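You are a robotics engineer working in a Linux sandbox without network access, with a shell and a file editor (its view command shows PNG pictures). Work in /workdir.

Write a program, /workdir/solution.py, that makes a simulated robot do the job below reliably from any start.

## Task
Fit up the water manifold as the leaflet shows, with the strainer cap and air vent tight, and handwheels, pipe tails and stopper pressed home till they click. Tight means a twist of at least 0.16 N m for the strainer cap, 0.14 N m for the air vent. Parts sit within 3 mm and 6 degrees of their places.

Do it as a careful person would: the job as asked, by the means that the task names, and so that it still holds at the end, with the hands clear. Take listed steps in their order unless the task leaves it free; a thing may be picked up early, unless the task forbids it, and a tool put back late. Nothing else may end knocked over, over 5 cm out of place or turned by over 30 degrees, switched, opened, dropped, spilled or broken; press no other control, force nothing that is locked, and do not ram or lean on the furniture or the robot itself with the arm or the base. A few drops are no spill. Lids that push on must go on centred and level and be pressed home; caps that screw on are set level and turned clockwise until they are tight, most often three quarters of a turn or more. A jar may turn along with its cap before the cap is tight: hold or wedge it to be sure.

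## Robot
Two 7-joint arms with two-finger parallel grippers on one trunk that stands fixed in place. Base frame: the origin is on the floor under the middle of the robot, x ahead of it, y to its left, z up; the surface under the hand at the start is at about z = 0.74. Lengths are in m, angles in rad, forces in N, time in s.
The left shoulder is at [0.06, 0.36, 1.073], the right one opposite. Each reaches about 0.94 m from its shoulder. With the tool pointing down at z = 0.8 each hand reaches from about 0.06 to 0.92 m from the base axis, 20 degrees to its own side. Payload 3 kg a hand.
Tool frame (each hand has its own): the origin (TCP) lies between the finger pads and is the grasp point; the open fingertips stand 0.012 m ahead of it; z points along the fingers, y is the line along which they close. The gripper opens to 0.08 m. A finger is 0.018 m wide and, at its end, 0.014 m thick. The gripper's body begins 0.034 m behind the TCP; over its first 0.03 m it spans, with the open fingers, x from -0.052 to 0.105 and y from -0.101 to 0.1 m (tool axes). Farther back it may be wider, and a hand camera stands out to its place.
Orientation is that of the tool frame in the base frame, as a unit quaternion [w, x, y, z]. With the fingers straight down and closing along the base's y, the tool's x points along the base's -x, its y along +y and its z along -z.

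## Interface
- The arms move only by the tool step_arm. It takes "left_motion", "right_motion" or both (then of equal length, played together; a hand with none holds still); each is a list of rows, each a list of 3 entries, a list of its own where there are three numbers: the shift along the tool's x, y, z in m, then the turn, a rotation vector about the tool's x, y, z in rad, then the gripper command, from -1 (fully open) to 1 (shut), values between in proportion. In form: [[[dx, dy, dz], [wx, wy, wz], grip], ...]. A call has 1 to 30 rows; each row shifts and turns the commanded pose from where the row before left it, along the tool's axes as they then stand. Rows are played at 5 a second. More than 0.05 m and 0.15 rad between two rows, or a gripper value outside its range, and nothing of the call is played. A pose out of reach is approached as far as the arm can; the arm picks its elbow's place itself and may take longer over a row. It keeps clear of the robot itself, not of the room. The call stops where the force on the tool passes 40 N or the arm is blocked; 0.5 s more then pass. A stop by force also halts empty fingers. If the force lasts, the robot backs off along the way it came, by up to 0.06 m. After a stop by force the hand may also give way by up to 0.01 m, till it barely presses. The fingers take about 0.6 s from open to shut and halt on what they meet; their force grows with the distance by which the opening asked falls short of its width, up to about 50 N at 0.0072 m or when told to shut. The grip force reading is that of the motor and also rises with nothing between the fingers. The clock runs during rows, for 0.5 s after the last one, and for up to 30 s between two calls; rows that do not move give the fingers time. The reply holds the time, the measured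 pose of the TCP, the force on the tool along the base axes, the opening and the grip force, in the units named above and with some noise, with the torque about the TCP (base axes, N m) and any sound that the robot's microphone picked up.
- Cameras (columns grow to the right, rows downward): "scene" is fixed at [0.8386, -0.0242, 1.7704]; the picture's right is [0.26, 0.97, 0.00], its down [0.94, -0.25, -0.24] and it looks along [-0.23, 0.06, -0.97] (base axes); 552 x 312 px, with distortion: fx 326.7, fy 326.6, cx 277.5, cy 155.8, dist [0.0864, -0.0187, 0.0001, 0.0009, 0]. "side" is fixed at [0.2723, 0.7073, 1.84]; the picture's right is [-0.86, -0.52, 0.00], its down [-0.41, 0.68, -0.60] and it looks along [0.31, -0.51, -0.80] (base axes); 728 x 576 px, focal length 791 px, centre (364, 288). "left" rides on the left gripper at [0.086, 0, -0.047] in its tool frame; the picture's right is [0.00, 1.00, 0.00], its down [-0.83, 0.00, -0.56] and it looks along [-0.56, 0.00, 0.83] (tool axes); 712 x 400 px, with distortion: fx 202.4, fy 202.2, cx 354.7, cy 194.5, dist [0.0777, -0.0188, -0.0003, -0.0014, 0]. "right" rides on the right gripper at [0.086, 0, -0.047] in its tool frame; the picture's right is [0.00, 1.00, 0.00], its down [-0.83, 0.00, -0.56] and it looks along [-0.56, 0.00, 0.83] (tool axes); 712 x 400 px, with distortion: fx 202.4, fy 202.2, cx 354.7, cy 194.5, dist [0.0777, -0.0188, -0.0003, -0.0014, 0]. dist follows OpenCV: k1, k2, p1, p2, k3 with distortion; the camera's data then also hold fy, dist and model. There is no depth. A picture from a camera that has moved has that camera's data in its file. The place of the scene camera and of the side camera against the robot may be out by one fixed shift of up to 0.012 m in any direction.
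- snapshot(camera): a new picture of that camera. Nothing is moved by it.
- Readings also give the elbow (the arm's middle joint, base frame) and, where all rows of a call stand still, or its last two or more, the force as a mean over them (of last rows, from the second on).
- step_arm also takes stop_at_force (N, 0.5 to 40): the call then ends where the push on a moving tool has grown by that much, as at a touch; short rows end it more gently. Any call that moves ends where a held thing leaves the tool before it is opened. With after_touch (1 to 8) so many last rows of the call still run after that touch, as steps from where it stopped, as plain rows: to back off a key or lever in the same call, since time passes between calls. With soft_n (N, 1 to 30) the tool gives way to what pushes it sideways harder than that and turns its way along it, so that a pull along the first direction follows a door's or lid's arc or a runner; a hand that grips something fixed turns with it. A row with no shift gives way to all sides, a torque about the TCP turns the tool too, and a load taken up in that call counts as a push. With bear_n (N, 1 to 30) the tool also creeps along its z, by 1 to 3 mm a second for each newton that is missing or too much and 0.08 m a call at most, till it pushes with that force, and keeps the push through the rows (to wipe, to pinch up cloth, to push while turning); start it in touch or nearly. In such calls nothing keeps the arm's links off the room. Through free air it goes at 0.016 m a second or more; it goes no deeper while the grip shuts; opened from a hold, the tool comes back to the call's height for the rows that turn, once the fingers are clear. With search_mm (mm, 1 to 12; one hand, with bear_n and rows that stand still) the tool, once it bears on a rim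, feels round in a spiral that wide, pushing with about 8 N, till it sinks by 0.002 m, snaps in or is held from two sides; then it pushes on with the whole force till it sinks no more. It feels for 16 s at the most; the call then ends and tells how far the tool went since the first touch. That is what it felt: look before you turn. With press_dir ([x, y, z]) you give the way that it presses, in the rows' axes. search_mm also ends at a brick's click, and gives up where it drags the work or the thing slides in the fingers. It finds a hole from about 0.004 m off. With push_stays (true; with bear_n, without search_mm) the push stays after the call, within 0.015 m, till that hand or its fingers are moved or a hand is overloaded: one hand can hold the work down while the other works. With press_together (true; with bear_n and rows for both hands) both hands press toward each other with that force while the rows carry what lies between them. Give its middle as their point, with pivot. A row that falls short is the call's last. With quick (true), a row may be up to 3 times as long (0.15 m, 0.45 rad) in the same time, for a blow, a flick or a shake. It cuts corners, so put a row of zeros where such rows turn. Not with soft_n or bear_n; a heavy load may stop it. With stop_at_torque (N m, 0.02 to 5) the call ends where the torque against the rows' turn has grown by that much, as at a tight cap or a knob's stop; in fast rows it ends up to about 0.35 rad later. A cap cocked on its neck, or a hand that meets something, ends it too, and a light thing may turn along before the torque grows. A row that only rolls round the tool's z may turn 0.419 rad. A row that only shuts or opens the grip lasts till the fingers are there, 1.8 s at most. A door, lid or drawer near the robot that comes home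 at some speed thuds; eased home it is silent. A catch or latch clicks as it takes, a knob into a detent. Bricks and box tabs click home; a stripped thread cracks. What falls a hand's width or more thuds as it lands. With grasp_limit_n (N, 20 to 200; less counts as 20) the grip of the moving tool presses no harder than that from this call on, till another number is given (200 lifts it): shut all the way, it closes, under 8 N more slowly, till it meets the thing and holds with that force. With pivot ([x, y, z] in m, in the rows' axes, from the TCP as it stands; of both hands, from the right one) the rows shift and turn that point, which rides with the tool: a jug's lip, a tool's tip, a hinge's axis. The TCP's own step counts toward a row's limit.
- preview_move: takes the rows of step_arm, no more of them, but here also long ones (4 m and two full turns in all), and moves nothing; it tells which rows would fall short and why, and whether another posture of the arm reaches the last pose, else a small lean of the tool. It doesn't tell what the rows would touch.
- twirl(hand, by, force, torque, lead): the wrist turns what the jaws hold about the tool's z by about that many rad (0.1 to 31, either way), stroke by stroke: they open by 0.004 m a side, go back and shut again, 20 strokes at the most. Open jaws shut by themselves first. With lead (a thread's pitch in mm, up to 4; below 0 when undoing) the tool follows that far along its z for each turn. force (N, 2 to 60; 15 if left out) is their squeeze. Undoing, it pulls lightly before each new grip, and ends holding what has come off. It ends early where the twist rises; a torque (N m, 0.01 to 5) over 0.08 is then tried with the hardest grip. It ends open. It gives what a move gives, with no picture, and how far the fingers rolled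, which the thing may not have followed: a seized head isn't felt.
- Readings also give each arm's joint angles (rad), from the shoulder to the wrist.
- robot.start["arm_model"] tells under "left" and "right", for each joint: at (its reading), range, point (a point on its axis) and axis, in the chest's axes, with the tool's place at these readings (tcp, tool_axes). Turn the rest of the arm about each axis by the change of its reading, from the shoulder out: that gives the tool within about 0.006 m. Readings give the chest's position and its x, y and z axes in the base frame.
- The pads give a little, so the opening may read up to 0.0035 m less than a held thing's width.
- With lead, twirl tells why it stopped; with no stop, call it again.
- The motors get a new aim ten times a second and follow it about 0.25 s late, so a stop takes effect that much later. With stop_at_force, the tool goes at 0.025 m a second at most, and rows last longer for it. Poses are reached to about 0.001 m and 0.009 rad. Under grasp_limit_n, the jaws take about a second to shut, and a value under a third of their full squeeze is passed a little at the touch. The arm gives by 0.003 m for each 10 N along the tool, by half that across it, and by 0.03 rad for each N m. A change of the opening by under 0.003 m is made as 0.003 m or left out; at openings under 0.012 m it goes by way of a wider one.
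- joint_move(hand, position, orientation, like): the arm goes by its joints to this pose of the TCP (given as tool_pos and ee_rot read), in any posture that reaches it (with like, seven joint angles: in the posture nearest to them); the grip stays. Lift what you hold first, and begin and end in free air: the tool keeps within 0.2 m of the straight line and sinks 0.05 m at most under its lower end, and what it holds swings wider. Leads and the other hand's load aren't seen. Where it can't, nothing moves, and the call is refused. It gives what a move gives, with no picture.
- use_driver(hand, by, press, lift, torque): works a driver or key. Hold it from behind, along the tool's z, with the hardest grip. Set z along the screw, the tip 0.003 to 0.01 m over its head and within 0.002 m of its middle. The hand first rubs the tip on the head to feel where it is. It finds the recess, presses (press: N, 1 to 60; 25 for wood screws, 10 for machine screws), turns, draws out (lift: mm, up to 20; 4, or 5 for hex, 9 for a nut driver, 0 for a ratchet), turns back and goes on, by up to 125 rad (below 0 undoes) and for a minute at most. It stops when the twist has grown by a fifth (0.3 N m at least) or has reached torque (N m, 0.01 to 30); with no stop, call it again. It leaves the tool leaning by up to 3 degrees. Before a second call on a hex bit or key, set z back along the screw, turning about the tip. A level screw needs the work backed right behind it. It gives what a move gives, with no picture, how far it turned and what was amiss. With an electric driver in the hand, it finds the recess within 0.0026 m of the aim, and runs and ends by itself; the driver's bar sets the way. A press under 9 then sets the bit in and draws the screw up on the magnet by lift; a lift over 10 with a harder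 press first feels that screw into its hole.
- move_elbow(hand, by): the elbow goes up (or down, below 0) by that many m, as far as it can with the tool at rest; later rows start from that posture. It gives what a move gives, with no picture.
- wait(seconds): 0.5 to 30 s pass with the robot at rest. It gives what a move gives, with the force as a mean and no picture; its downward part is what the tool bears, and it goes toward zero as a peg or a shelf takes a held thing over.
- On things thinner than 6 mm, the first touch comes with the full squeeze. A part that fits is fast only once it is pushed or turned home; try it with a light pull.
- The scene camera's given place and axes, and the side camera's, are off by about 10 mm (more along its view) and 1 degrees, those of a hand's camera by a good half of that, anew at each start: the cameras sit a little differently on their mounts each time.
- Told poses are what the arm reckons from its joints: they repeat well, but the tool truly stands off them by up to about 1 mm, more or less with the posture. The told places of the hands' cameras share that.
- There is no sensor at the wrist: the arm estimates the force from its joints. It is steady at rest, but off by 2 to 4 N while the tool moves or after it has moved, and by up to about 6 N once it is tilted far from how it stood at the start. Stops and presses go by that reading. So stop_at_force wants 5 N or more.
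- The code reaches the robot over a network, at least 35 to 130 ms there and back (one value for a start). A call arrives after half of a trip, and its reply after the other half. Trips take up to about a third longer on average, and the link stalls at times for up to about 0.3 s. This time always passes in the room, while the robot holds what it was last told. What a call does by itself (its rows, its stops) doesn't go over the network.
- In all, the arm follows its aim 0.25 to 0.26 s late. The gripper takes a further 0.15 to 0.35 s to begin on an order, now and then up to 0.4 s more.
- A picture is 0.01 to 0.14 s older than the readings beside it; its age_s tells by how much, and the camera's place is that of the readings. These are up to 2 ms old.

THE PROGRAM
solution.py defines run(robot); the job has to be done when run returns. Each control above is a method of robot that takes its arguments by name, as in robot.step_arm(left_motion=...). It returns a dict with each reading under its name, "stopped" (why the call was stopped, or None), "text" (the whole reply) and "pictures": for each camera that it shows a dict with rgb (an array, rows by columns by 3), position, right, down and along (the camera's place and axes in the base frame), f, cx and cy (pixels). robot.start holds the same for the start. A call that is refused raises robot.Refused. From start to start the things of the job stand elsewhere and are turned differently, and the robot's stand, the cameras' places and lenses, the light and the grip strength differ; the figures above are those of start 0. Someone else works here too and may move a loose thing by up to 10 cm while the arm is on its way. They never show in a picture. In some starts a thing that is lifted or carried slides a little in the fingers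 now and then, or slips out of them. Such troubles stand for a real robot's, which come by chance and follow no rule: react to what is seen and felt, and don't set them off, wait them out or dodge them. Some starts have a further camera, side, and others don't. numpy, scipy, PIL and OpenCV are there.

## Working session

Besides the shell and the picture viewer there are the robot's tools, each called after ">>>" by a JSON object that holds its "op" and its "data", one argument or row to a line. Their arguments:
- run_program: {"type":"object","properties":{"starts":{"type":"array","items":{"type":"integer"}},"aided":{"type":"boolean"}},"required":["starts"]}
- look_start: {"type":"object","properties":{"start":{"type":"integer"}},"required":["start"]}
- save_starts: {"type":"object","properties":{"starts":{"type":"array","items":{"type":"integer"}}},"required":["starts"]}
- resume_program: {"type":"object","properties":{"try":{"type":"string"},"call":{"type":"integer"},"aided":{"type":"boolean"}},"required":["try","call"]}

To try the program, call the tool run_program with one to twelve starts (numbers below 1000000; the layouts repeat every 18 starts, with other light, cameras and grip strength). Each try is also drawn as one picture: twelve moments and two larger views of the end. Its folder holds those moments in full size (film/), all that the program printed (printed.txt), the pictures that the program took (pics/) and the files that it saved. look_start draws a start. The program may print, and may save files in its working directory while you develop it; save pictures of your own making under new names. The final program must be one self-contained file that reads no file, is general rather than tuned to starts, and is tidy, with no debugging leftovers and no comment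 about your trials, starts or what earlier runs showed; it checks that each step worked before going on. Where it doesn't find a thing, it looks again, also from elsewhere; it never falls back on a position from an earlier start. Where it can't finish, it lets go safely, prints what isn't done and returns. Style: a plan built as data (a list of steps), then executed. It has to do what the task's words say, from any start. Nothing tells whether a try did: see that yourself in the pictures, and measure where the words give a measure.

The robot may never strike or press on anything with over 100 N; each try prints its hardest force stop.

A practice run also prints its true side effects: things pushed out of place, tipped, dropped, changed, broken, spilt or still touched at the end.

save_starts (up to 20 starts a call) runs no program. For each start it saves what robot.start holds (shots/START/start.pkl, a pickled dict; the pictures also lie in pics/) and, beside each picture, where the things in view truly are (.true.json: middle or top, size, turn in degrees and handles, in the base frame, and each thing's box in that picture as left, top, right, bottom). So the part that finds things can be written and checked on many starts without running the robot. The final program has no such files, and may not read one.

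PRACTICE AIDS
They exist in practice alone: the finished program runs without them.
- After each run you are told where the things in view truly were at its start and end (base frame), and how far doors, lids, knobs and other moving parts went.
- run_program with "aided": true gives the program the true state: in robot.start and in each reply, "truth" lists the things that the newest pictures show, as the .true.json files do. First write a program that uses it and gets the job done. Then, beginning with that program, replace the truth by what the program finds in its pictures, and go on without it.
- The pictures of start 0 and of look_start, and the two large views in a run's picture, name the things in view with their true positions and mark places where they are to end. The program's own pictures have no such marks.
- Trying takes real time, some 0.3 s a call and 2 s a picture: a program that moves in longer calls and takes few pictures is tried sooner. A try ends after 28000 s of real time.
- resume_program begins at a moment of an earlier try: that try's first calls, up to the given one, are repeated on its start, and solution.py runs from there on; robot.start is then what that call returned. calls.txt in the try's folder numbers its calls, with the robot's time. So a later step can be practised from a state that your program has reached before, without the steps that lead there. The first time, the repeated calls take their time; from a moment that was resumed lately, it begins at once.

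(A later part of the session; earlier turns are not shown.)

```bash
cd /workdir; cat tmp/d0.txt tmp/d1.txt | cut -c1-170; cat build.sh; tail -5 solution.py; wc -l src/*.py
```

```text
The manifold is fitted up.
0 |s:L20(5)|sc:LpR|av:L2hpL|bh:L20|gh:L10|yh:L10|bh:L|bpt:R10|gpt:R19|s:R9hpL10|ypt:R20 rows 1530 looks 30 104s moved 0 
The manifold is fitted up.
1 |s:L|sc:L|av:LhpR|bh:LhpR|gh:L|yh:L10|bh:R10|bpt:R|gpt:R|s:RpR8hpR|ypt:R1 rows 1534 looks 33 149s moved 0 
The manifold is fitted up.
2 |s:L|sc:L|av:L1hpR|bh:R|gh:L|yh:L|bh:L|bpt:R|gpt:R|s:R10pR8hpL|ypt:R1 rows 1327 looks 31 139s moved 0 
The manifold is fitted up.
3 |s:L|sc:L|av:LhpR|bh:L10|gh:L10|yh:L20|bh:L10|bpt:R|gpt:R|ypt:R|s:RpRhpR rows 1437 looks 31 135s moved 0 
The manifold is fitted up.
4 |s:R|sc:R|av:R19(4)hpL|bh:R10|gh:L10|yh:L|bh:L|bpt:R6|gpt:R1|ypt:R|s:R10(5)pR2hpL rows 1379 looks 31 145s moved 0 
The manifold is fitted up.
5 |s:R10|sc:R|av:L4hpL|bh:R20|gh:R|yh:R10|bh:L|bpt:R4|gpt:R1|s:R1hpL|ypt:R rows 1353 looks 28 119s moved 0 
The manifold is fitted up.
6 |s:L|sc:L|av:L8hpR|bh:LhpR|gh:L|yh:L10|bh:L10|bpt:R|gpt:R1|s:R19(4)hpL|ypt:R1 rows 1440 looks 30 124s moved 0 
The manifold is fitted up.
7 |s:L|sc:L|av:L8hpR|bh:R|gh:L|yh:L10|bh:L20|bpt:R|gpt:R|ypt:R1|s:R5(4)hpR rows 1336 looks 30 126s moved 20 {(('air vent', 'draw_near'), 'hand'): -2.4}
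The manifold is fitted up.
8 |s:L|sc:R|av:LpLhpR|bh:L|gh:L10|yh:L20|bh:R|bpt:R5|gpt:R|s:R20pR8hpR|ypt:R rows 1628 looks 34 129s moved 0 
The manifold is fitted up.
9 |s:L|sc:L|av:L10pLhpR|bh:L|gh:L|yh:L10|bh:L10|bpt:R|gpt:L10|ypt:R|s:R10(5)pR1hpL rows 1476 looks 34 148s moved 0 
The manifold is fitted up.
10 |s:L|sc:L|av:LpLhpR|bh:R|gh:L|yh:L10|bh:L20|bpt:R|gpt:R|s:RhpL|ypt:R rows 1451 looks 31 133s moved 0 
The manifold is fitted up.
11 |s:L|sc:L|av:L40(7)pL1hpR|bh:R10|gh:L10|yh:L20|bh:L20|bpt:R1|gpt:R|s:R1hpR|ypt:R rows 1338 looks 31 120s moved 0 
The manifold is fitted up.
12 |s:LpR|sc:LpR|av:LhpR|bh:L20pLhpR|gh:L10|yh:L10|bh:L|bpt:R|gpt:R|s:R9hpL|ypt:R rows 1756 looks 36 149s moved 0 
The manifold is fitted up.
13 |s:L|sc:L|av:L1hpR|bh:R10|gh:L|yh:L|bh:L10|bpt:R|gpt:R1|ypt:R1|s:R10pR8hpL rows 1311 looks 31 168s moved 0 
The manifold is fitted up.
14 |s:L|sc:L|av:LpLhpR|bh:L20|gh:L|bh:L10|yh:L30(5)pLhpR|bpt:R2|gpt:R|s:R12hpR|ypt:R1 rows 1614 looks 35 170s moved 0 
The manifold is fitted up.
15 |s:L10|sc:LpR|av:L1hpL|bh:L|gh:L|yh:L|bh:L|bpt:R1|gpt:R1|s:R9hpL|ypt:R1 rows 1442 looks 30 143s moved 0 
The manifold is fitted up.
16 |s:L10|sc:LpR|av:L1hpL|bh:R|gh:L|yh:L20pLhpR|bh:L|bpt:R1|gpt:R11|s:RhpL|ypt:R20 rows 1731 looks 34 146s moved 0 
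The manifold is fitted up.
17 |s:L20|sc:LpR|av:L20hpL|gh:L|yh:L20|bh:L|bh:L36(9)pR|bpt:R|gpt:R|s:RpR8hpL|ypt:R rows 1608 looks 37 185s moved 33 {(('strainer cap', 'draw_near'), 'hand'): -6.2}
cd /workdir; cat src/*.py > solution.py; [ "$1" = final ] || cat dev/hooks.py >> solution.py; python -c "import ast;ast.parse(open('solution.py').read())" && wc -l solution.py
    f.scene.read(views)
    f.work_through([s for s in steps if s.part in TODO])
    f.stand_back()
    print('done')
TODO=['blue handwheel']; MISSING=['blue pipe tail','green pipe tail','yellow pipe tail','stopper']
    60 src/a_geom.py
   259 src/b_view.py
   223 src/c_shapes.py
   294 src/d_things.py
   167 src/e_scene.py
   219 src/f_arm.py
   788 src/g_job.py
  2010 total
```

```bash
cd /workdir; bash build.sh; tail -3 solution.py; cp -r src tmp/src_068
```

```text
2092 solution.py
    except Exception: print(_tb.format_exc())
    finally: sys.stdout = out; f.close()
    print('\n'.join([l.rstrip()[:160] for l in open('log.txt') if not l.startswith('[')][-8:]))
```

>>> {"op": "run_program", "data": {
  "starts": [270,271,272,273,274,275,276,277,278,279,280,281]
}}

```text
start 270: the program ran to its end; ended at 987 s after 348 calls; force stops 1, the hardest at 43 N; side effects: none; picture: runs/068_start270/film.png
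truly, at the start (base frame, m): water manifold middle [0.77, -0.012, 0.776], turned 98.0 degrees; strainer middle [0.808, 0.264, 0.776], turned -117.0 degrees; strainer cap middle [0.731, 0.248, 0.763], turned -21.0 degrees; air vent middle [0.64, 0.331, 0.762], turned -91.0 degrees; handwheel middle [0.858, 0.231, 0.761], turned -133.0 degrees; pipe tail middle [0.755, -0.39, 0.798], turned -90.0 degrees; handwheel middle [0.723, 0.344, 0.761], turned 88.0 degrees; pipe tail middle [0.675, -0.26, 0.798], turned -90.0 degrees; handwheel middle [0.653, 0.381, 0.761], turned -148.0 degrees; pipe tail middle [0.755, -0.26, 0.798], turned -90.0 degrees; handwheel middle [0.823, 0.32, 0.761], turned -47.0 degrees; blanking stopper middle [0.693, -0.358, 0.758], turned 12.0 degrees; valve parts board middle [0.755, 0.315, 0.744], turned -96.0 degrees; pipe board middle [0.755, -0.32, 0.752], turned -90.0 degrees
truly, at the end (base frame, m): water manifold middle [0.771, -0.012, 0.776], turned 98.0 degrees; strainer middle [0.752, -0.135, 0.792], turned 161.0 degrees; strainer cap middle [0.752, -0.136, 0.812], turned -26.0 degrees; air vent middle [0.719, 0.107, 0.822], turned 93.0 degrees; handwheel middle [0.745, -0.084, 0.816], turned -155.0 degrees; pipe tail middle [0.814, -0.075, 0.834], turned -95.0 degrees; handwheel middle [0.739, -0.037, 0.816], turned 96.0 degrees; pipe tail middle [0.808, -0.027, 0.834], turned 180.0 degrees; handwheel middle [0.732, 0.011, 0.816], turned -149.0 degrees; pipe tail middle [0.802, 0.02, 0.834], turned -112.0 degrees; handwheel middle [0.726, 0.059, 0.816], turned -49.0 degrees; blanking stopper middle [0.795, 0.068, 0.805], turned -38.0 degrees; orange work t-shirt middle [0.712, -0.619, 0.784], its own corners (two of the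 hem, then the upper outer ends) [[0.72, -0.712, 0.743], [0.694, -0.608, 0.742], [0.841, -0.699, 0.752], [0.653, -0.687, 0.741]], the middle of its top edge [0.744, -0.508, 0.745], 12% lying open; pipe board middle [0.755, -0.32, 0.752], turned -90.0 degrees; valve parts board middle [0.755, 0.315, 0.744], turned -96.0 degrees
The manifold is fitted up.

start 271: the program ran to its end; ended at 1632 s after 617 calls; force stops 5, the hardest at 44 N; side effects: none; picture: runs/068_start271/film.png
truly, at the start (base frame, m): water manifold middle [0.659, -0.146, 0.776], turned -9.0 degrees; strainer middle [0.734, 0.236, 0.776], turned -83.0 degrees; strainer cap middle [0.742, 0.166, 0.763], turned -83.0 degrees; air vent middle [0.807, 0.299, 0.754], turned 118.0 degrees; handwheel middle [0.584, -0.021, 0.753], turned 85.0 degrees; pipe tail middle [0.69, -0.498, 0.798], turned -94.0 degrees; handwheel middle [0.686, 0.218, 0.761], turned 26.0 degrees; pipe tail middle [0.62, -0.362, 0.798], turned -94.0 degrees; handwheel middle [0.739, 0.374, 0.753], turned -78.0 degrees; pipe tail middle [0.7, -0.368, 0.798], turned -94.0 degrees; handwheel middle [0.649, 0.147, 0.761], turned 102.0 degrees; blanking stopper middle [0.644, -0.466, 0.759], turned 24.0 degrees; pipe board middle [0.695, -0.428, 0.752], turned -94.0 degrees; valve parts board middle [0.677, 0.163, 0.744], turned -83.0 degrees
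truly, at the end (base frame, m): water manifold middle [0.659, -0.146, 0.776], turned -9.0 degrees; strainer middle [0.545, -0.094, 0.792], turned -87.0 degrees; strainer cap middle [0.546, -0.093, 0.812], turned -71.0 degrees; air vent middle [0.788, -0.13, 0.822], turned 83.0 degrees; handwheel middle [0.597, -0.101, 0.816], turned 62.0 degrees; pipe tail middle [0.587, -0.17, 0.834], turned -90.0 degrees; handwheel middle [0.645, -0.108, 0.816], turned 24.0 degrees; pipe tail middle [0.634, -0.178, 0.834], turned -90.0 degrees; handwheel middle [0.692, -0.116, 0.816], turned -10.0 degrees; pipe tail middle [0.681, -0.185, 0.834], turned -96.0 degrees; handwheel middle [0.739, -0.123, 0.816], turned 90.0 degrees; blanking stopper middle [0.729, -0.192, 0.805], turned 29.0 degrees; pipe board middle [0.696, -0.428, 0.752], turned -94.0 degrees; orange work t-shirt middle [0.662, -0.719, 0.784], its own corners (two of the hem, then the upper outer ends) [[0.67, -0.812, 0.743], [0.644, -0.708, 0.742], [0.791, -0.799, 0.752], [0.603, -0.787, 0.741]], the middle of its top edge [0.694, -0.608, 0.745], 12% lying open; valve parts board middle [0.677, 0.164, 0.744], turned -83.0 degrees
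Setback: the strainer cap is no longer between the fingers; trying again.
Setback: the fingers shut at 0 mm on the yellow handwheel; trying again.
Setback: the stopper is no longer between the fingers; trying again.
Setback: the stopper is no longer between the fingers; trying again.
The manifold is fitted up.

start 272: the program ran to its end; ended at 885 s after 327 calls; force stops 1, the hardest at 41 N; side effects: none; picture: runs/068_start272/film.png
truly, at the start (base frame, m): water manifold middle [0.567, -0.051, 0.776], turned -4.0 degrees; strainer middle [0.651, 0.263, 0.776], turned -18.0 degrees; strainer cap middle [0.709, 0.257, 0.763], turned 160.0 degrees; air vent middle [0.627, 0.134, 0.762], turned 160.0 degrees; handwheel middle [0.481, 0.1, 0.753], turned 86.0 degrees; pipe tail middle [0.664, -0.45, 0.798], turned -81.0 degrees; handwheel middle [0.641, 0.305, 0.761], turned -91.0 degrees; pipe tail middle [0.564, -0.335, 0.798], turned -81.0 degrees; handwheel middle [0.77, 0.295, 0.761], turned 143.0 degrees; pipe tail middle [0.643, -0.322, 0.798], turned -81.0 degrees; handwheel middle [0.695, 0.193, 0.761], turned -118.0 degrees; blanking stopper middle [0.612, -0.41, 0.759], turned 69.0 degrees; valve parts board middle [0.65, 0.245, 0.744], turned -91.0 degrees; pipe board middle [0.653, -0.381, 0.752], turned -81.0 degrees
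truly, at the end (base frame, m): water manifold middle [0.568, -0.051, 0.776], turned -4.0 degrees; strainer middle [0.45, -0.008, 0.792], turned -20.0 degrees; strainer cap middle [0.45, -0.008, 0.812], turned 161.0 degrees; air vent middle [0.695, -0.025, 0.822], turned 141.0 degrees; handwheel middle [0.502, -0.012, 0.816], turned 74.0 degrees; pipe tail middle [0.497, -0.082, 0.834], turned -83.0 degrees; handwheel middle [0.55, -0.015, 0.816], turned -92.0 degrees; pipe tail middle [0.545, -0.085, 0.834], turned -84.0 degrees; handwheel middle [0.598, -0.018, 0.816], turned 142.0 degrees; pipe tail middle [0.593, -0.088, 0.834], turned -82.0 degrees; handwheel middle [0.646, -0.022, 0.816], turned -120.0 degrees; blanking stopper middle [0.641, -0.091, 0.805], turned -90.0 degrees; orange work t-shirt middle [0.612, -0.669, 0.784], its own corners (two of the hem, then the upper outer ends) [[0.62, -0.762, 0.743], [0.594, -0.658, 0.742], [0.741, -0.749, 0.752], [0.553, -0.737, 0.741]], the middle of its top edge [0.644, -0.558, 0.745], 12% lying open; pipe board middle [0.653, -0.381, 0.752], turned -81.0 degrees; valve parts board middle [0.65, 0.245, 0.744], turned -91.0 degrees
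The manifold is fitted up.

start 273: the program ran to its end; ended at 937 s after 347 calls; force stops 2, the hardest at 42 N; side effects: none; picture: runs/068_start273/film.png
truly, at the start (base frame, m): water manifold middle [0.6, -0.013, 0.776], turned 161.0 degrees; strainer middle [0.693, 0.343, 0.776], turned -69.0 degrees; strainer cap middle [0.7, 0.28, 0.763], turned -14.0 degrees; air vent middle [0.753, 0.319, 0.762], turned 8.0 degrees; handwheel middle [0.597, 0.396, 0.761], turned -61.0 degrees; pipe tail middle [0.619, -0.407, 0.798], turned -102.0 degrees; handwheel middle [0.652, 0.359, 0.761], turned -89.0 degrees; pipe tail middle [0.568, -0.263, 0.798], turned -102.0 degrees; handwheel middle [0.867, 0.313, 0.753], turned -62.0 degrees; pipe tail middle [0.646, -0.28, 0.798], turned -102.0 degrees; handwheel middle [0.597, 0.285, 0.761], turned -34.0 degrees; blanking stopper middle [0.632, -0.32, 0.759], turned -17.0 degrees; pipe board middle [0.634, -0.339, 0.752], turned -102.0 degrees; valve parts board middle [0.663, 0.3, 0.744], turned -89.0 degrees; leaflet middle [0.92, -0.034, 0.873], turned -91.0 degrees
truly, at the end (base frame, m): water manifold middle [0.6, -0.013, 0.776], turned 161.0 degrees; strainer middle [0.701, -0.085, 0.792], turned -71.0 degrees; strainer cap middle [0.702, -0.085, 0.812], turned -15.0 degrees; air vent middle [0.47, -0.005, 0.822], turned 99.0 degrees; handwheel middle [0.653, -0.068, 0.816], turned -62.0 degrees; pipe tail middle [0.676, -0.002, 0.834], turned -103.0 degrees; handwheel middle [0.608, -0.053, 0.816], turned -90.0 degrees; pipe tail middle [0.63, 0.013, 0.834], turned -103.0 degrees; handwheel middle [0.562, -0.037, 0.816], turned 177.0 degrees; pipe tail middle [0.585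, 0.029, 0.834], turned -103.0 degrees; handwheel middle [0.517, -0.021, 0.816], turned -36.0 degrees; blanking stopper middle [0.54, 0.045, 0.805], turned -131.0 degrees; orange work t-shirt middle [0.612, -0.619, 0.784], its own corners (two of the hem, then the upper outer ends) [[0.62, -0.712, 0.743], [0.594, -0.608, 0.742], [0.741, -0.699, 0.752], [0.553, -0.687, 0.741]], the middle of its top edge [0.644, -0.508, 0.745], 12% lying open; pipe board middle [0.634, -0.339, 0.752], turned -102.0 degrees; valve parts board middle [0.663, 0.3, 0.744], turned -89.0 degrees
The manifold is fitted up.

start 274: the program ran to its end; ended at 961 s after 341 calls; force stops 1, the hardest at 42 N; side effects: none; picture: runs/068_start274/film.png
truly, at the start (base frame, m): water manifold middle [0.594, -0.153, 0.776], turned -168.0 degrees; strainer middle [0.681, 0.091, 0.776], turned -57.0 degrees; strainer cap middle [0.591, 0.213, 0.763], turned 112.0 degrees; air vent middle [0.598, 0.298, 0.754], turned -103.0 degrees; handwheel middle [0.417, 0.03, 0.753], turned 117.0 degrees; pipe tail middle [0.635, -0.548, 0.798], turned -96.0 degrees; handwheel middle [0.646, 0.209, 0.761], turned -86.0 degrees; pipe tail middle [0.569, -0.411, 0.798], turned -96.0 degrees; handwheel middle [0.627, 0.033, 0.761], turned 45.0 degrees; pipe tail middle [0.649, -0.419, 0.798], turned -96.0 degrees; handwheel middle [0.6, 0.108, 0.761], turned 118.0 degrees; blanking stopper middle [0.611, -0.498, 0.759], turned -18.0 degrees; pipe board middle [0.643, -0.479, 0.752], turned -96.0 degrees; valve parts board middle [0.659, 0.15, 0.744], turned -86.0 degrees
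truly, at the end (base frame, m): water manifold middle [0.594, -0.153, 0.776], turned -169.0 degrees; strainer cap middle [0.719, -0.163, 0.812], turned 113.0 degrees; air vent middle [0.479, -0.212, 0.822], turned -121.0 degrees; handwheel middle [0.668, -0.174, 0.816], turned 95.0 degrees; pipe tail middle [0.654, -0.105, 0.834], turned -99.0 degrees; handwheel middle [0.621, -0.183, 0.816], turned 12.0 degrees; pipe tail middle [0.607, -0.114, 0.834], turned -101.0 degrees; handwheel middle [0.574, -0.193, 0.816], turned 43.0 degrees; pipe tail middle [0.56, -0.124, 0.834], turned -98.0 degrees; handwheel middle [0.527, -0.202, 0.816], turned 117.0 degrees; blanking stopper middle [0.513, -0.134, 0.805], turned -111.0 degrees; pipe board middle [0.643, -0.479, 0.752], turned -96.0 degrees; orange work t-shirt middle [0.612, -0.769, 0.784], its own corners (two of the hem, then the upper outer ends) [[0.62, -0.862, 0.743], [0.594, -0.758, 0.742], [0.741, -0.849, 0.752], [0.553, -0.837, 0.741]], the middle of its top edge [0.644, -0.658, 0.745], 12% lying open; valve parts board middle [0.66, 0.15, 0.744], turned -86.0 degrees
The manifold is fitted up.

start 275: the program ran to its end; ended at 896 s after 333 calls; force stops 2, the hardest at 45 N; side effects: none; picture: runs/068_start275/film.png
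truly, at the start (base frame, m): water manifold middle [0.597, -0.178, 0.776], turned 166.0 degrees; strainer middle [0.683, 0.14, 0.776], turned -53.0 degrees; strainer cap middle [0.601, 0.087, 0.763], turned -169.0 degrees; air vent middle [0.802, 0.139, 0.756], turned -18.0 degrees; handwheel middle [0.565, 0.27, 0.753], turned 75.0 degrees; pipe tail middle [0.622, -0.546, 0.798], turned -94.0 degrees; handwheel middle [0.591, 0.166, 0.761], turned -93.0 degrees; pipe tail middle [0.552, -0.41, 0.798], turned -94.0 degrees; handwheel middle [0.466, -0.011, 0.753], turned 40.0 degrees; pipe tail middle [0.632, -0.416, 0.798], turned -94.0 degrees; handwheel middle [0.664, 0.084, 0.761], turned -140.0 degrees; blanking stopper middle [0.673, -0.459, 0.759], turned 132.0 degrees; valve parts board middle [0.659, 0.099, 0.744], turned -89.0 degrees; pipe board middle [0.627, -0.476, 0.752], turned -94.0 degrees
truly, at the end (base frame, m): water manifold middle [0.597, -0.178, 0.776], turned 166.0 degrees; strainer middle [0.704, -0.242, 0.792], turned -5.0 degrees; strainer cap middle [0.705, -0.242, 0.812], turned -168.0 degrees; air vent middle [0.468, -0.18, 0.822], turned 91.0 degrees; handwheel middle [0.654, -0.229, 0.816], turned 163.0 degrees; pipe tail middle [0.672, -0.161, 0.834], turned -96.0 degrees; handwheel middle [0.608, -0.217, 0.816], turned -95.0 degrees; pipe tail middle [0.625, -0.149, 0.834], turned -96.0 degrees; handwheel middle [0.561, -0.205, 0.816], turned 8.0 degrees; pipe tail middle [0.579, -0.137, 0.834], turned -97.0 degrees; handwheel middle [0.515, -0.193, 0.816], turned -142.0 degrees; blanking stopper middle [0.532, -0.125, 0.805], turned -66.0 degrees; pipe board middle [0.627, -0.476, 0.752], turned -94.0 degrees; orange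 work t-shirt middle [0.612, -0.769, 0.784], its own corners (two of the hem, then the upper outer ends) [[0.62, -0.862, 0.743], [0.594, -0.758, 0.742], [0.741, -0.849, 0.752], [0.553, -0.837, 0.741]], the middle of its top edge [0.644, -0.658, 0.745], 12% lying open
The manifold is fitted up.

start 276: the program ran to its end; ended at 917 s after 342 calls; force stops 2, the hardest at 43 N; side effects: none; picture: runs/068_start276/film.png
truly, at the start (base frame, m): water manifold middle [0.623, -0.066, 0.776], turned -90.0 degrees; strainer middle [0.664, 0.32, 0.776], turned -31.0 degrees; strainer cap middle [0.763, 0.246, 0.763], turned -144.0 degrees; air vent middle [0.824, 0.19, 0.762], turned 98.0 degrees; handwheel middle [0.822, 0.44, 0.753], turned -42.0 degrees; pipe tail middle [0.681, -0.479, 0.798], turned -82.0 degrees; handwheel middle [0.753, 0.319, 0.761], turned -125.0 degrees; pipe tail middle [0.583, -0.362, 0.798], turned -82.0 degrees; handwheel middle [0.567, 0.235, 0.753], turned 2.0 degrees; pipe tail middle [0.662, -0.351, 0.798], turned -82.0 degrees; handwheel middle [0.656, 0.274, 0.761], turned -103.0 degrees; blanking stopper middle [0.722, -0.41, 0.759], turned -169.0 degrees; orange work t-shirt middle [0.662, -0.668, 0.784], its own corners (two of the hem, then the upper outer ends) [[0.67, -0.762, 0.743], [0.644, -0.658, 0.742], [0.791, -0.749, 0.752], [0.603, -0.737, 0.741]], the middle of its top edge [0.694, -0.558, 0.745], 12% lying open; valve parts board middle [0.714, 0.265, 0.744], turned -93.0 degrees
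truly, at the end (base frame, m): water manifold middle [0.623, -0.066, 0.776], turned -90.0 degrees; strainer middle [0.658, 0.053, 0.792], turned -33.0 degrees; strainer cap middle [0.659, 0.054, 0.812], turned -139.0 degrees; air vent middle [0.657, -0.191, 0.822], turned 95.0 degrees; handwheel middle [0.659, 0.002, 0.816], turned 84.0 degrees; pipe tail middle [0.589, 0.002, 0.834], turned -82.0 degrees; handwheel middle [0.658, -0.046, 0.816], turned -177.0 degrees; pipe tail middle [0.588, -0.046, 0.834], turned -121.0 degrees; handwheel middle [0.658, -0.094, 0.816], turned 41.0 degrees; pipe tail middle [0.588, -0.094, 0.834], turned -123.0 degrees; handwheel middle [0.658, -0.142, 0.816], turned -75.0 degrees; blanking stopper middle [0.588, -0.142, 0.805], turned -121.0 degrees; orange work t-shirt middle [0.662, -0.668, 0.784], its own corners (two of the hem, then the upper outer ends) [[0.67, -0.762, 0.743], [0.644, -0.658, 0.742], [0.791, -0.749, 0.752], [0.603, -0.737, 0.741]], the middle of its top edge [0.694, -0.558, 0.745], 12% lying open; pipe board middle [0.671, -0.41, 0.752], turned -82.0 degrees; valve parts board middle [0.714, 0.265, 0.744], turned -93.0 degrees
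The manifold is fitted up.

start 277: the program ran to its end; ended at 1136 s after 432 calls; force stops 2, the hardest at 44 N; side effects: none; picture: runs/068_start277/film.png
truly, at the start (base frame, m): water manifold middle [0.691, -0.09, 0.776], turned -22.0 degrees; strainer middle [0.773, 0.275, 0.776], turned -157.0 degrees; strainer cap middle [0.785, 0.204, 0.763], turned 97.0 degrees; air vent middle [0.846, 0.25, 0.762], turned 130.0 degrees; handwheel middle [0.663, 0.089, 0.761], turned -9.0 degrees; pipe tail middle [0.738, -0.473, 0.798], turned -91.0 degrees; handwheel middle [0.69, 0.272, 0.761], turned -87.0 degrees; pipe tail middle [0.66, -0.342, 0.798], turned -91.0 degrees; handwheel middle [0.624, 0.236, 0.761], turned 55.0 degrees; pipe tail middle [0.74, -0.343, 0.798], turned -91.0 degrees; handwheel middle [0.695, 0.203, 0.761], turned -81.0 degrees; blanking stopper middle [0.715, -0.389, 0.758], turned 72.0 degrees; valve parts board middle [0.739, 0.216, 0.744], turned -81.0 degrees; pipe board middle [0.739, -0.403, 0.752], turned -91.0 degrees
truly, at the end (base frame, m): water manifold middle [0.681, -0.095, 0.776], turned -25.0 degrees; strainer middle [0.587, -0.012, 0.792], turned -161.0 degrees; strainer cap middle [0.587, -0.013, 0.812], turned 96.0 degrees; air vent middle [0.809, -0.116, 0.822], turned -179.0 degrees; handwheel middle [0.634, -0.035, 0.816], turned -25.0 degrees; pipe tail middle [0.605, -0.098, 0.834], turned 11.0 degrees; handwheel middle [0.678, -0.055, 0.816], turned -88.0 degrees; pipe tail middle [0.648, -0.118, 0.834], turned -93.0 degrees; handwheel middle [0.721, -0.075, 0.816], turned 123.0 degrees; pipe tail middle [0.692, -0.138, 0.834], turned -72.0 degrees; handwheel middle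 [0.765, -0.095, 0.816], turned -32.0 degrees; blanking stopper middle [0.736, -0.159, 0.805], turned -36.0 degrees; orange work t-shirt middle [0.712, -0.669, 0.784], its own corners (two of the hem, then the upper outer ends) [[0.72, -0.762, 0.743], [0.694, -0.658, 0.742], [0.841, -0.749, 0.752], [0.653, -0.737, 0.741]], the middle of its top edge [0.744, -0.558, 0.745], 12% lying open; pipe board middle [0.739, -0.403, 0.752], turned -91.0 degrees; valve parts board middle [0.739, 0.215, 0.744], turned -81.0 degrees
Setback: the blue pipe tail is no longer between the fingers; trying again.
The manifold is fitted up.

start 278: the program ran to its end; ended at 997 s after 362 calls; force stops 0; side effects: none; picture: runs/068_start278/film.png
truly, at the start (base frame, m): water manifold middle [0.639, -0.151, 0.776], turned -83.0 degrees; strainer middle [0.707, 0.205, 0.776], turned 14.0 degrees; strainer cap middle [0.586, 0.208, 0.763], turned 87.0 degrees; air vent middle [0.606, 0.29, 0.756], turned 127.0 degrees; handwheel middle [0.755, 0.21, 0.761], turned 76.0 degrees; pipe tail middle [0.619, -0.584, 0.798], turned -99.0 degrees; handwheel middle [0.664, 0.192, 0.761], turned -4.0 degrees; pipe tail middle [0.56, -0.444, 0.798], turned -99.0 degrees; handwheel middle [0.74, 0.104, 0.761], turned 67.0 degrees; pipe tail middle [0.639, -0.456, 0.798], turned -99.0 degrees; handwheel middle [0.613, 0.112, 0.761], turned -113.0 degrees; blanking stopper middle [0.669, -0.486, 0.758], turned 179.0 degrees; valve parts board middle [0.655, 0.15, 0.744], turned -90.0 degrees; pipe board middle [0.63, -0.515, 0.752], turned -99.0 degrees; leaflet middle [0.917, -0.146, 0.873], turned -91.0 degrees
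truly, at the end (base frame, m): water manifold middle [0.638, -0.152, 0.776], turned -83.0 degrees; strainer middle [0.659, -0.029, 0.792], turned 12.0 degrees; strainer cap middle [0.658, -0.028, 0.812], turned 85.0 degrees; air vent middle [0.687, -0.272, 0.822], turned 87.0 degrees; handwheel middle [0.664, -0.08, 0.816], turned 24.0 degrees; pipe tail middle [0.595, -0.088, 0.834], turned -92.0 degrees; handwheel middle [0.67, -0.128, 0.816], turned 14.0 degrees; pipe tail middle [0.601, -0.136, 0.834], turned -98.0 degrees; handwheel middle [0.676, -0.175, 0.816], turned 95.0 degrees; pipe tail middle [0.606, -0.184, 0.834], turned -120.0 degrees; handwheel middle [0.682, -0.223, 0.816], turned -165.0 degrees; blanking stopper middle [0.612, -0.231, 0.805], turned -92.0 degrees; pipe board middle [0.63, -0.516, 0.752], turned -99.0 degrees; orange work t-shirt middle [0.612, -0.768, 0.784], its own corners (two of the hem, then the upper outer ends) [[0.62, -0.862, 0.743], [0.594, -0.758, 0.742], [0.741, -0.849, 0.752], [0.553, -0.837, 0.741]], the middle of its top edge [0.644, -0.658, 0.745], 12% lying open; valve parts board middle [0.655, 0.15, 0.744], turned -90.0 degrees
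The manifold is fitted up.

start 279: the program ran to its end; ended at 969 s after 367 calls; force stops 1, the hardest at 43 N; side effects: none; picture: runs/068_start279/film.png
truly, at the start (base frame, m): water manifold middle [0.593, -0.026, 0.776], turned -16.0 degrees; strainer middle [0.689, 0.348, 0.776], turned -96.0 degrees; strainer cap middle [0.642, 0.266, 0.763], turned 69.0 degrees; air vent middle [0.524, 0.367, 0.762], turned 180.0 degrees; handwheel middle [0.766, 0.177, 0.753], turned 41.0 degrees; pipe tail middle [0.615, -0.394, 0.798], turned -86.0 degrees; handwheel middle [0.642, 0.356, 0.761], turned 132.0 degrees; pipe tail middle [0.527, -0.269, 0.798], turned -86.0 degrees; handwheel middle [0.592, 0.488, 0.753], turned 51.0 degrees; pipe tail middle [0.607, -0.264, 0.798], turned -86.0 degrees; handwheel middle [0.587, 0.304, 0.761], turned 64.0 degrees; blanking stopper middle [0.613, -0.306, 0.759], turned -45.0 degrees; valve parts board middle [0.617, 0.291, 0.744], turned -96.0 degrees; pipe board middle [0.611, -0.324, 0.752], turned -86.0 degrees; leaflet middle [0.907, 0.022, 0.873], turned -91.0 degrees
truly, at the end (base frame, m): water manifold middle [0.593, -0.026, 0.776], turned -16.0 degrees; strainer middle [0.487, 0.042, 0.792], turned -98.0 degrees; strainer cap middle [0.488, 0.041, 0.812], turned 70.0 degrees; air vent middle [0.723, -0.027, 0.822], turned 92.0 degrees; handwheel middle [0.537, 0.027, 0.816], turned 39.0 degrees; pipe tail middle [0.518, -0.04, 0.834], turned -80.0 degrees; handwheel middle [0.584, 0.013, 0.816], turned 130.0 degrees; pipe tail middle [0.564, -0.054, 0.834], turned -70.0 degrees; handwheel middle [0.63, 0.0, 0.816], turned 19.0 degrees; pipe tail middle [0.61, -0.067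, 0.834], turned -87.0 degrees; handwheel middle [0.676, -0.014, 0.816], turned 63.0 degrees; blanking stopper middle [0.656, -0.081, 0.805], turned -72.0 degrees; orange work t-shirt middle [0.612, -0.619, 0.784], its own corners (two of the hem, then the upper outer ends) [[0.62, -0.712, 0.743], [0.594, -0.608, 0.742], [0.741, -0.699, 0.752], [0.553, -0.687, 0.741]], the middle of its top edge [0.644, -0.508, 0.745], 12% lying open; pipe board middle [0.61, -0.324, 0.752], turned -86.0 degrees; valve parts board middle [0.617, 0.291, 0.744], turned -96.0 degrees
The manifold is fitted up.

start 280: the program ran to its end; ended at 1097 s after 393 calls; force stops 3, the hardest at 41 N; side effects: none; picture: runs/068_start280/film.png
truly, at the start (base frame, m): water manifold middle [0.683, -0.064, 0.776], turned -89.0 degrees; strainer middle [0.769, 0.301, 0.776], turned 36.0 degrees; strainer cap middle [0.77, 0.211, 0.763], turned -114.0 degrees; air vent middle [0.749, 0.137, 0.762], turned 31.0 degrees; handwheel middle [0.604, 0.161, 0.761], turned -147.0 degrees; pipe tail middle [0.702, -0.442, 0.798], turned -87.0 degrees; handwheel middle [0.696, 0.258, 0.761], turned 1.0 degrees; pipe tail middle [0.614, -0.317, 0.798], turned -87.0 degrees; handwheel middle [0.719, 0.427, 0.753], turned 36.0 degrees; pipe tail middle [0.694, -0.312, 0.798], turned -87.0 degrees; handwheel middle [0.639, 0.27, 0.761], turned -14.0 degrees; blanking stopper middle [0.745, -0.435, 0.759], turned 71.0 degrees; pipe board middle [0.698, -0.372, 0.752], turned -87.0 degrees; valve parts board middle [0.705, 0.25, 0.744], turned -90.0 degrees
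truly, at the end (base frame, m): water manifold middle [0.683, -0.063, 0.776], turned -89.0 degrees; strainer middle [0.715, 0.057, 0.792], turned 34.0 degrees; strainer cap middle [0.716, 0.057, 0.812], turned -104.0 degrees; air vent middle [0.719, -0.188, 0.822], turned 114.0 degrees; handwheel middle [0.717, 0.005, 0.816], turned -124.0 degrees; pipe tail middle [0.647, 0.004, 0.834], turned -83.0 degrees; handwheel middle [0.717, -0.043, 0.816], turned -51.0 degrees; pipe tail middle [0.647, -0.044, 0.834], turned -84.0 degrees; handwheel middle [0.718, -0.091, 0.816], turned 69.0 degrees; pipe tail middle [0.648, -0.092, 0.834], turned -57.0 degrees; handwheel middle [0.719, -0.139, 0.816], turned 50.0 degrees; blanking stopper middle [0.649, -0.14, 0.805], turned -127.0 degrees; orange work t-shirt middle [0.662, -0.669, 0.784], its own corners (two of the hem, then the upper outer ends) [[0.67, -0.762, 0.743], [0.644, -0.658, 0.742], [0.791, -0.749, 0.752], [0.603, -0.737, 0.741]], the middle of its top edge [0.694, -0.558, 0.745], 12% lying open; pipe board middle [0.698, -0.372, 0.752], turned -87.0 degrees; valve parts board middle [0.705, 0.25, 0.744], turned -90.0 degrees
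Setback: the black handwheel is no longer between the fingers; trying again.
The manifold is fitted up.

start 281: the program ran to its end; ended at 942 s after 364 calls; force stops 4, the hardest at 43 N; side effects: none; picture: runs/068_start281/film.png
truly, at the start (base frame, m): water manifold middle [0.711, -0.053, 0.776], turned -91.0 degrees; strainer middle [0.77, 0.315, 0.776], turned -90.0 degrees; strainer cap middle [0.77, 0.245, 0.763], turned -90.0 degrees; air vent middle [0.869, 0.144, 0.754], turned 121.0 degrees; handwheel middle [0.61, 0.193, 0.761], turned -99.0 degrees; pipe tail middle [0.68, -0.484, 0.798], turned -96.0 degrees; handwheel middle [0.695, 0.31, 0.761], turned -90.0 degrees; pipe tail middle [0.614, -0.346, 0.798], turned -96.0 degrees; handwheel middle [0.668, 0.396, 0.753], turned -58.0 degrees; pipe tail middle [0.694, -0.355, 0.798], turned -96.0 degrees; handwheel middle [0.711, 0.233, 0.761], turned -167.0 degrees; blanking stopper middle [0.655, -0.413, 0.759], turned -85.0 degrees; valve parts board middle [0.705, 0.25, 0.744], turned -90.0 degrees; pipe board middle [0.687, -0.414, 0.752], turned -96.0 degrees
truly, at the end (base frame, m): water manifold middle [0.71, -0.053, 0.776], turned -91.0 degrees; strainer middle [0.746, 0.065, 0.792], turned -110.0 degrees; strainer cap middle [0.747, 0.066, 0.812], turned -88.0 degrees; air vent middle [0.744, -0.179, 0.822], turned -22.0 degrees; handwheel middle [0.746, 0.014, 0.816], turned -41.0 degrees; pipe tail middle [0.676, 0.015, 0.834], turned -99.0 degrees; handwheel middle [0.745, -0.034, 0.816], turned -51.0 degrees; pipe tail middle [0.675, -0.033, 0.834], turned -49.0 degrees; handwheel middle [0.745, -0.082, 0.816], turned -40.0 degrees; pipe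 tail middle [0.675, -0.081, 0.834], turned -108.0 degrees; handwheel middle [0.744, -0.13, 0.816], turned -128.0 degrees; blanking stopper middle [0.674, -0.129, 0.805], turned -136.0 degrees; orange work t-shirt middle [0.662, -0.669, 0.784], its own corners (two of the hem, then the upper outer ends) [[0.67, -0.762, 0.743], [0.644, -0.658, 0.742], [0.791, -0.749, 0.752], [0.603, -0.737, 0.741]], the middle of its top edge [0.694, -0.558, 0.745], 12% lying open; pipe board middle [0.687, -0.414, 0.752], turned -96.0 degrees; valve parts board middle [0.705, 0.25, 0.744], turned -90.0 degrees
The manifold is fitted up.
```

```bash
cd /workdir; cat dev/lg.sh; for s in 270 271 272 273 274 275 276 277 278 279 280 281; do echo "== $s twirls: $(grep -c twirl runs/068_start$s/log.txt) clicks: $(grep -ci click runs/068_start$s/log.txt)"; done; W=260 bash dev/lg.sh 68 270 twirl 12
```

```text
# usage: lg.sh run start [from-pattern] [lines]
f=$(ls -d /workdir/runs/$(printf %03d $1)_start$2)/log.txt
sed -n "/${3:-.}/,\$p" $f | grep -v "{} .*\['stops so far[^']*'\]$" | sed "s/'stops so far[^']*',\? \?//" | uniq | sed -e 's/step_arm //; s/stop_at_force/saf/; s/ \+/ /g; s/stopped in row/row/; s/ (left hand)//; s/ (right hand)//; s/measure_manifold/mm/; s/ off \[.*//; s/ z\[0. 0. 1.\]//; s/| vs truth/T/' | cut -c1-${W:-170} | head -${4:-60}
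== 270 twirls: 5 clicks: 0
== 271 twirls: 5 clicks: 0
== 272 twirls: 4 clicks: 0
== 273 twirls: 4 clicks: 0
== 274 twirls: 6 clicks: 0
== 275 twirls: 5 clicks: 0
== 276 twirls: 4 clicks: 0
== 277 twirls: 4 clicks: 0
== 278 twirls: 5 clicks: 0
== 279 twirls: 5 clicks: 0
== 280 twirls: 4 clicks: 0
== 281 twirls: 4 clicks: 0
[87|215] . twirl right {'by': 2, 'force': 20, 'torque': 0.32, 'lead': 1.5} [ 752.5 -135.3 820.9] F [0.3, -0.5, -0.5] o 0.058 ['fingers rolled: 2.007', 'strokes: 3']
[89|218] . right {'saf': 10} [ 752.4 -135. 830.5] F [-0.6, -0.6, -0.6] o 0.058 []
[91|284] . twirl right {'by': 31, 'force': 20, 'torque': 0.32, 'lead': 1.5} [ 752.3 -134.6 826.1] F [-0.1, -0.7, -0.1] o 0.0577 ['fingers rolled: 16.406', 'strokes: 6']
[92|310] . twirl right {'by': 31, 'force': 20, 'torque': 0.32, 'lead': 1.5} [ 752.5 -135.2 825.4] F [0.0, 0.1, -0.5] o 0.0577 ['fingers rolled: 0.489', 'strokes: 2', 'stopped: the twist at the wrist rose to the torque asked for']
[94|313] . right {'saf': 10} [ 752.2 -134.7 835.5] F [1.1, 0.0, -0.3] o 0.0536 []
[97|316] mm -> w21 0.73 [771.44 -11.41] yaw 97.77
[97|316] see_in_seat -> w21 rise -1.5 
[97|316] fit ==================== air vent
[105|343] confirm -> w23 True [640.17 304.38 760.89] z[ 0.1 1. -0. ] 
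[105|343] take left air vent [642.3 325.3 762. ] yaw 84 tilt 0.1 cost 1.8 w 28/44
[109|359] . left {'saf': 9} [642.3 323.5 761.4] F [-2.3, -0.8, 2.5] o 0.044 []
[111|362] hand_over left
```

View /workdir/runs/068_start271/film.png

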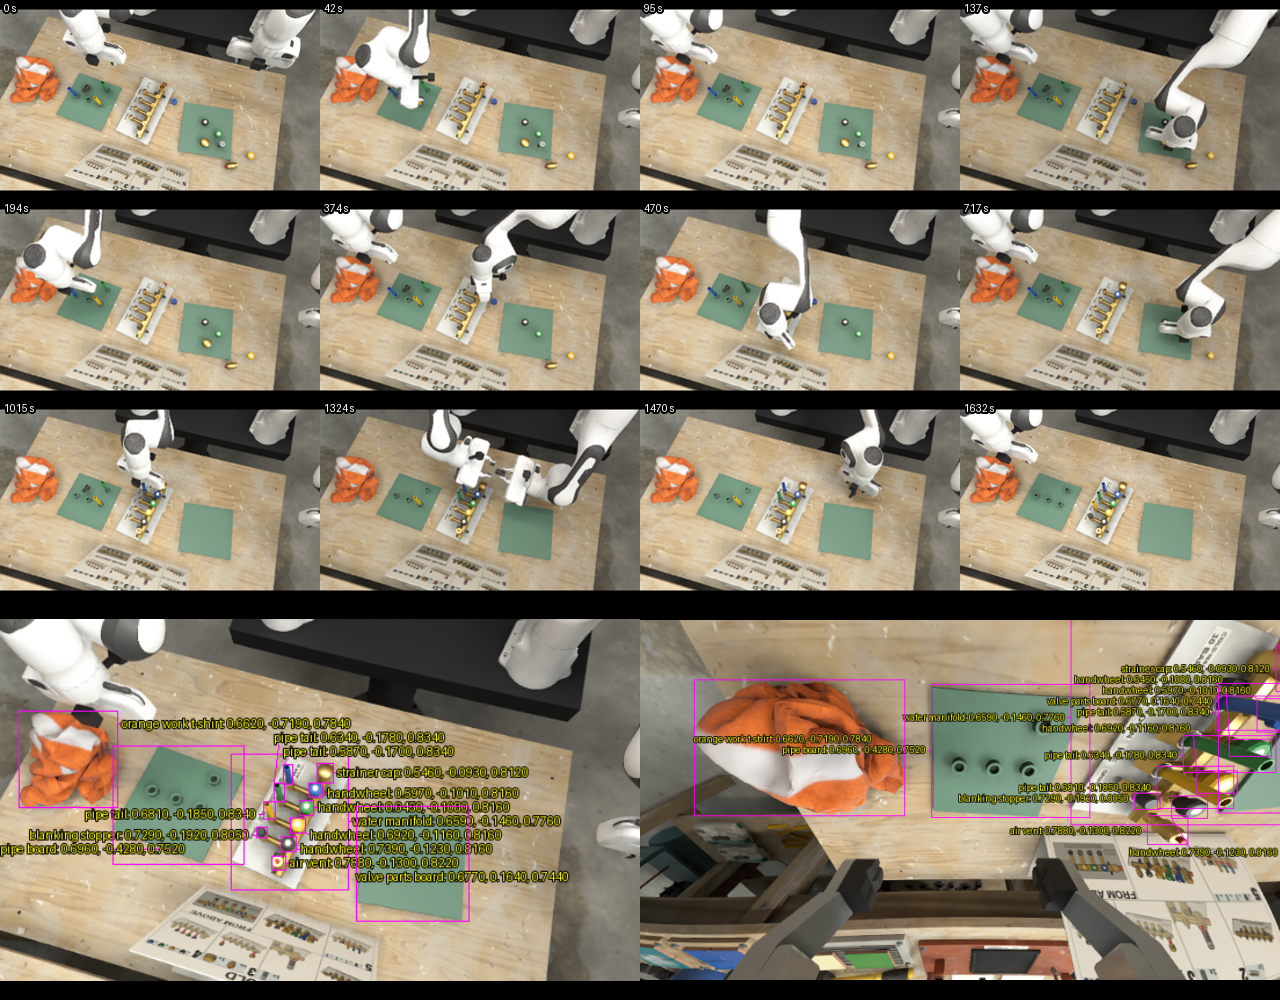

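```bash
cd /workdir; for s in 270 271 272 273 274 275 276 277 278 279 280 281; do echo "== $s"; grep twirl runs/068_start$s/log.txt | sed -E "s/.*'by': ([0-9]+).*'torque': ([0-9.]+).*(fingers rolled: [0-9.-]+)', 'strokes: ([0-9]+)'(.*)/\1 \2 \3 \4 \5/" | cut -c1-100 | tr '\n' '|'; echo; done; grep -n -i "click" src/*.py | head -20
```

```text
== 270
2 0.32 fingers rolled: 2.007 3 ]|31 0.32 fingers rolled: 16.406 6 ]|31 0.32 fingers rolled: 0.489 2 , 'stopped: the twist at the wrist rose to the torque asked for']|2 0.28 fingers rolled: 2.007 2 ]|31 0.28 fingers rolled: 16.528 8 , 'stopped: the twist at the wrist rose to the torque asked for']|
== 271
2 0.32 fingers rolled: 2.007 2 ]|31 0.32 fingers rolled: 16.581 9 , 'stopped: the twist at the wrist rose to the torque asked for']|2 0.28 fingers rolled: 2.007 2 ]|31 0.28 fingers rolled: 16.755 6 ]|31 0.28 fingers rolled: 0.017 2 , 'stopped: the twist at the wrist rose to the torque asked for']|
== 272
2 0.32 fingers rolled: 2.007 2 ]|31 0.32 fingers rolled: 17.017 8 , 'stopped: the twist at the wrist rose to the torque asked for']|2 0.28 fingers rolled: 2.007 2 ]|31 0.28 fingers rolled: 16.895 8 , 'stopped: the twist at the wrist rose to the torque asked for']|
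== 273
2 0.32 fingers rolled: 2.007 2 ]|31 0.32 fingers rolled: 16.947 9 , 'stopped: the twist at the wrist rose to the torque asked for']|2 0.28 fingers rolled: 2.007 2 ]|31 0.28 fingers rolled: 16.633 8 , 'stopped: the twist at the wrist rose to the torque asked for']|
== 274
2 0.32 fingers rolled: 2.007 2 ]|31 0.32 fingers rolled: 16.232 6 ]|31 0.32 fingers rolled: 0.646 2 , 'stopped: the twist at the wrist rose to the torque asked for']|2 0.28 fingers rolled: 2.007 2 ]|31 0.28 fingers rolled: 16.232 6 ]|31 0.28 fingers rolled: 0.559 2 , 'stopped: the twist at the wrist rose to the torque asked for']|
== 275
2 0.32 fingers rolled: 2.007 2 ]|31 0.32 fingers rolled: 15.882 6 ]|31 0.32 fingers rolled: 0.96 2 , 'stopped: the twist at the wrist rose to the torque asked for']|2 0.28 fingers rolled: 2.007 2 ]|31 0.28 fingers rolled: 16.755 8 , 'stopped: the twist at the wrist rose to the torque asked for']|
== 276
2 0.32 fingers rolled: 2.007 2 ]|31 0.32 fingers rolled: 16.616 8 , 'stopped: the twist at the wrist rose to the torque asked for']|2 0.28 fingers rolled: 2.007 2 ]|31 0.28 fingers rolled: 16.266 8 , 'stopped: the twist at the wrist rose to the torque asked for']|
== 277
2 0.32 fingers rolled: 2.007 2 ]|31 0.32 fingers rolled: 16.86 9 , 'stopped: the twist at the wrist rose to the torque asked for']|2 0.28 fingers rolled: 2.007 2 ]|31 0.28 fingers rolled: 16.703 8 , 'stopped: the twist at the wrist rose to the torque asked for']|
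== 278
2 0.32 fingers rolled: 2.007 3 ]|31 0.32 fingers rolled: 16.406 6 ]|31 0.32 fingers rolled: 0.367 2 , 'stopped: the twist at the wrist rose to the torque asked for']|2 0.28 fingers rolled: 2.007 2 ]|31 0.28 fingers rolled: 16.773 9 , 'stopped: the twist at the wrist rose to the torque asked for']|
== 279
2 0.32 fingers rolled: 2.007 2 ]|31 0.32 fingers rolled: 16.773 8 , 'stopped: the twist at the wrist rose to the torque asked for']|2 0.28 fingers rolled: 2.007 2 ]|31 0.28 fingers rolled: 16.755 6 ]|31 0.28 fingers rolled: 0.035 2 , 'stopped: the twist at the wrist rose to the torque asked for']|
== 280
2 0.32 fingers rolled: 2.007 2 ]|31 0.32 fingers rolled: 16.581 9 , 'stopped: the twist at the wrist rose to the torque asked for']|2 0.28 fingers rolled: 2.007 2 ]|31 0.28 fingers rolled: 16.441 9 , 'stopped: the twist at the wrist rose to the torque asked for']|
== 281
2 0.32 fingers rolled: 2.007 2 ]|31 0.32 fingers rolled: 16.947 9 , 'stopped: the twist at the wrist rose to the torque asked for']|2 0.28 fingers rolled: 2.007 2 ]|31 0.28 fingers rolled: 16.284 7 , 'stopped: the twist at the wrist rose to the torque asked for']|
src/f_arm.py:206:    """The robot, its latest readings, and whether something has clicked home and not popped out since."""
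src/f_arm.py:209:        self.robot, self.reply, self.clicked = robot, robot.start, False
src/f_arm.py:217:        for sound in re.findall("snap|click|pop", heard):
src/f_arm.py:218:            self.clicked = sound != "pop"
src/g_job.py:483:        self.rig.clicked = False
src/g_job.py:635:        """Presses harder and harder till the part clicks; if it never does, a light pull tells whether it is fast already."""
src/g_job.py:640:            if self.rig.clicked:
src/g_job.py:645:            raise Trouble(f"the {arm.held.name} did not click")
```

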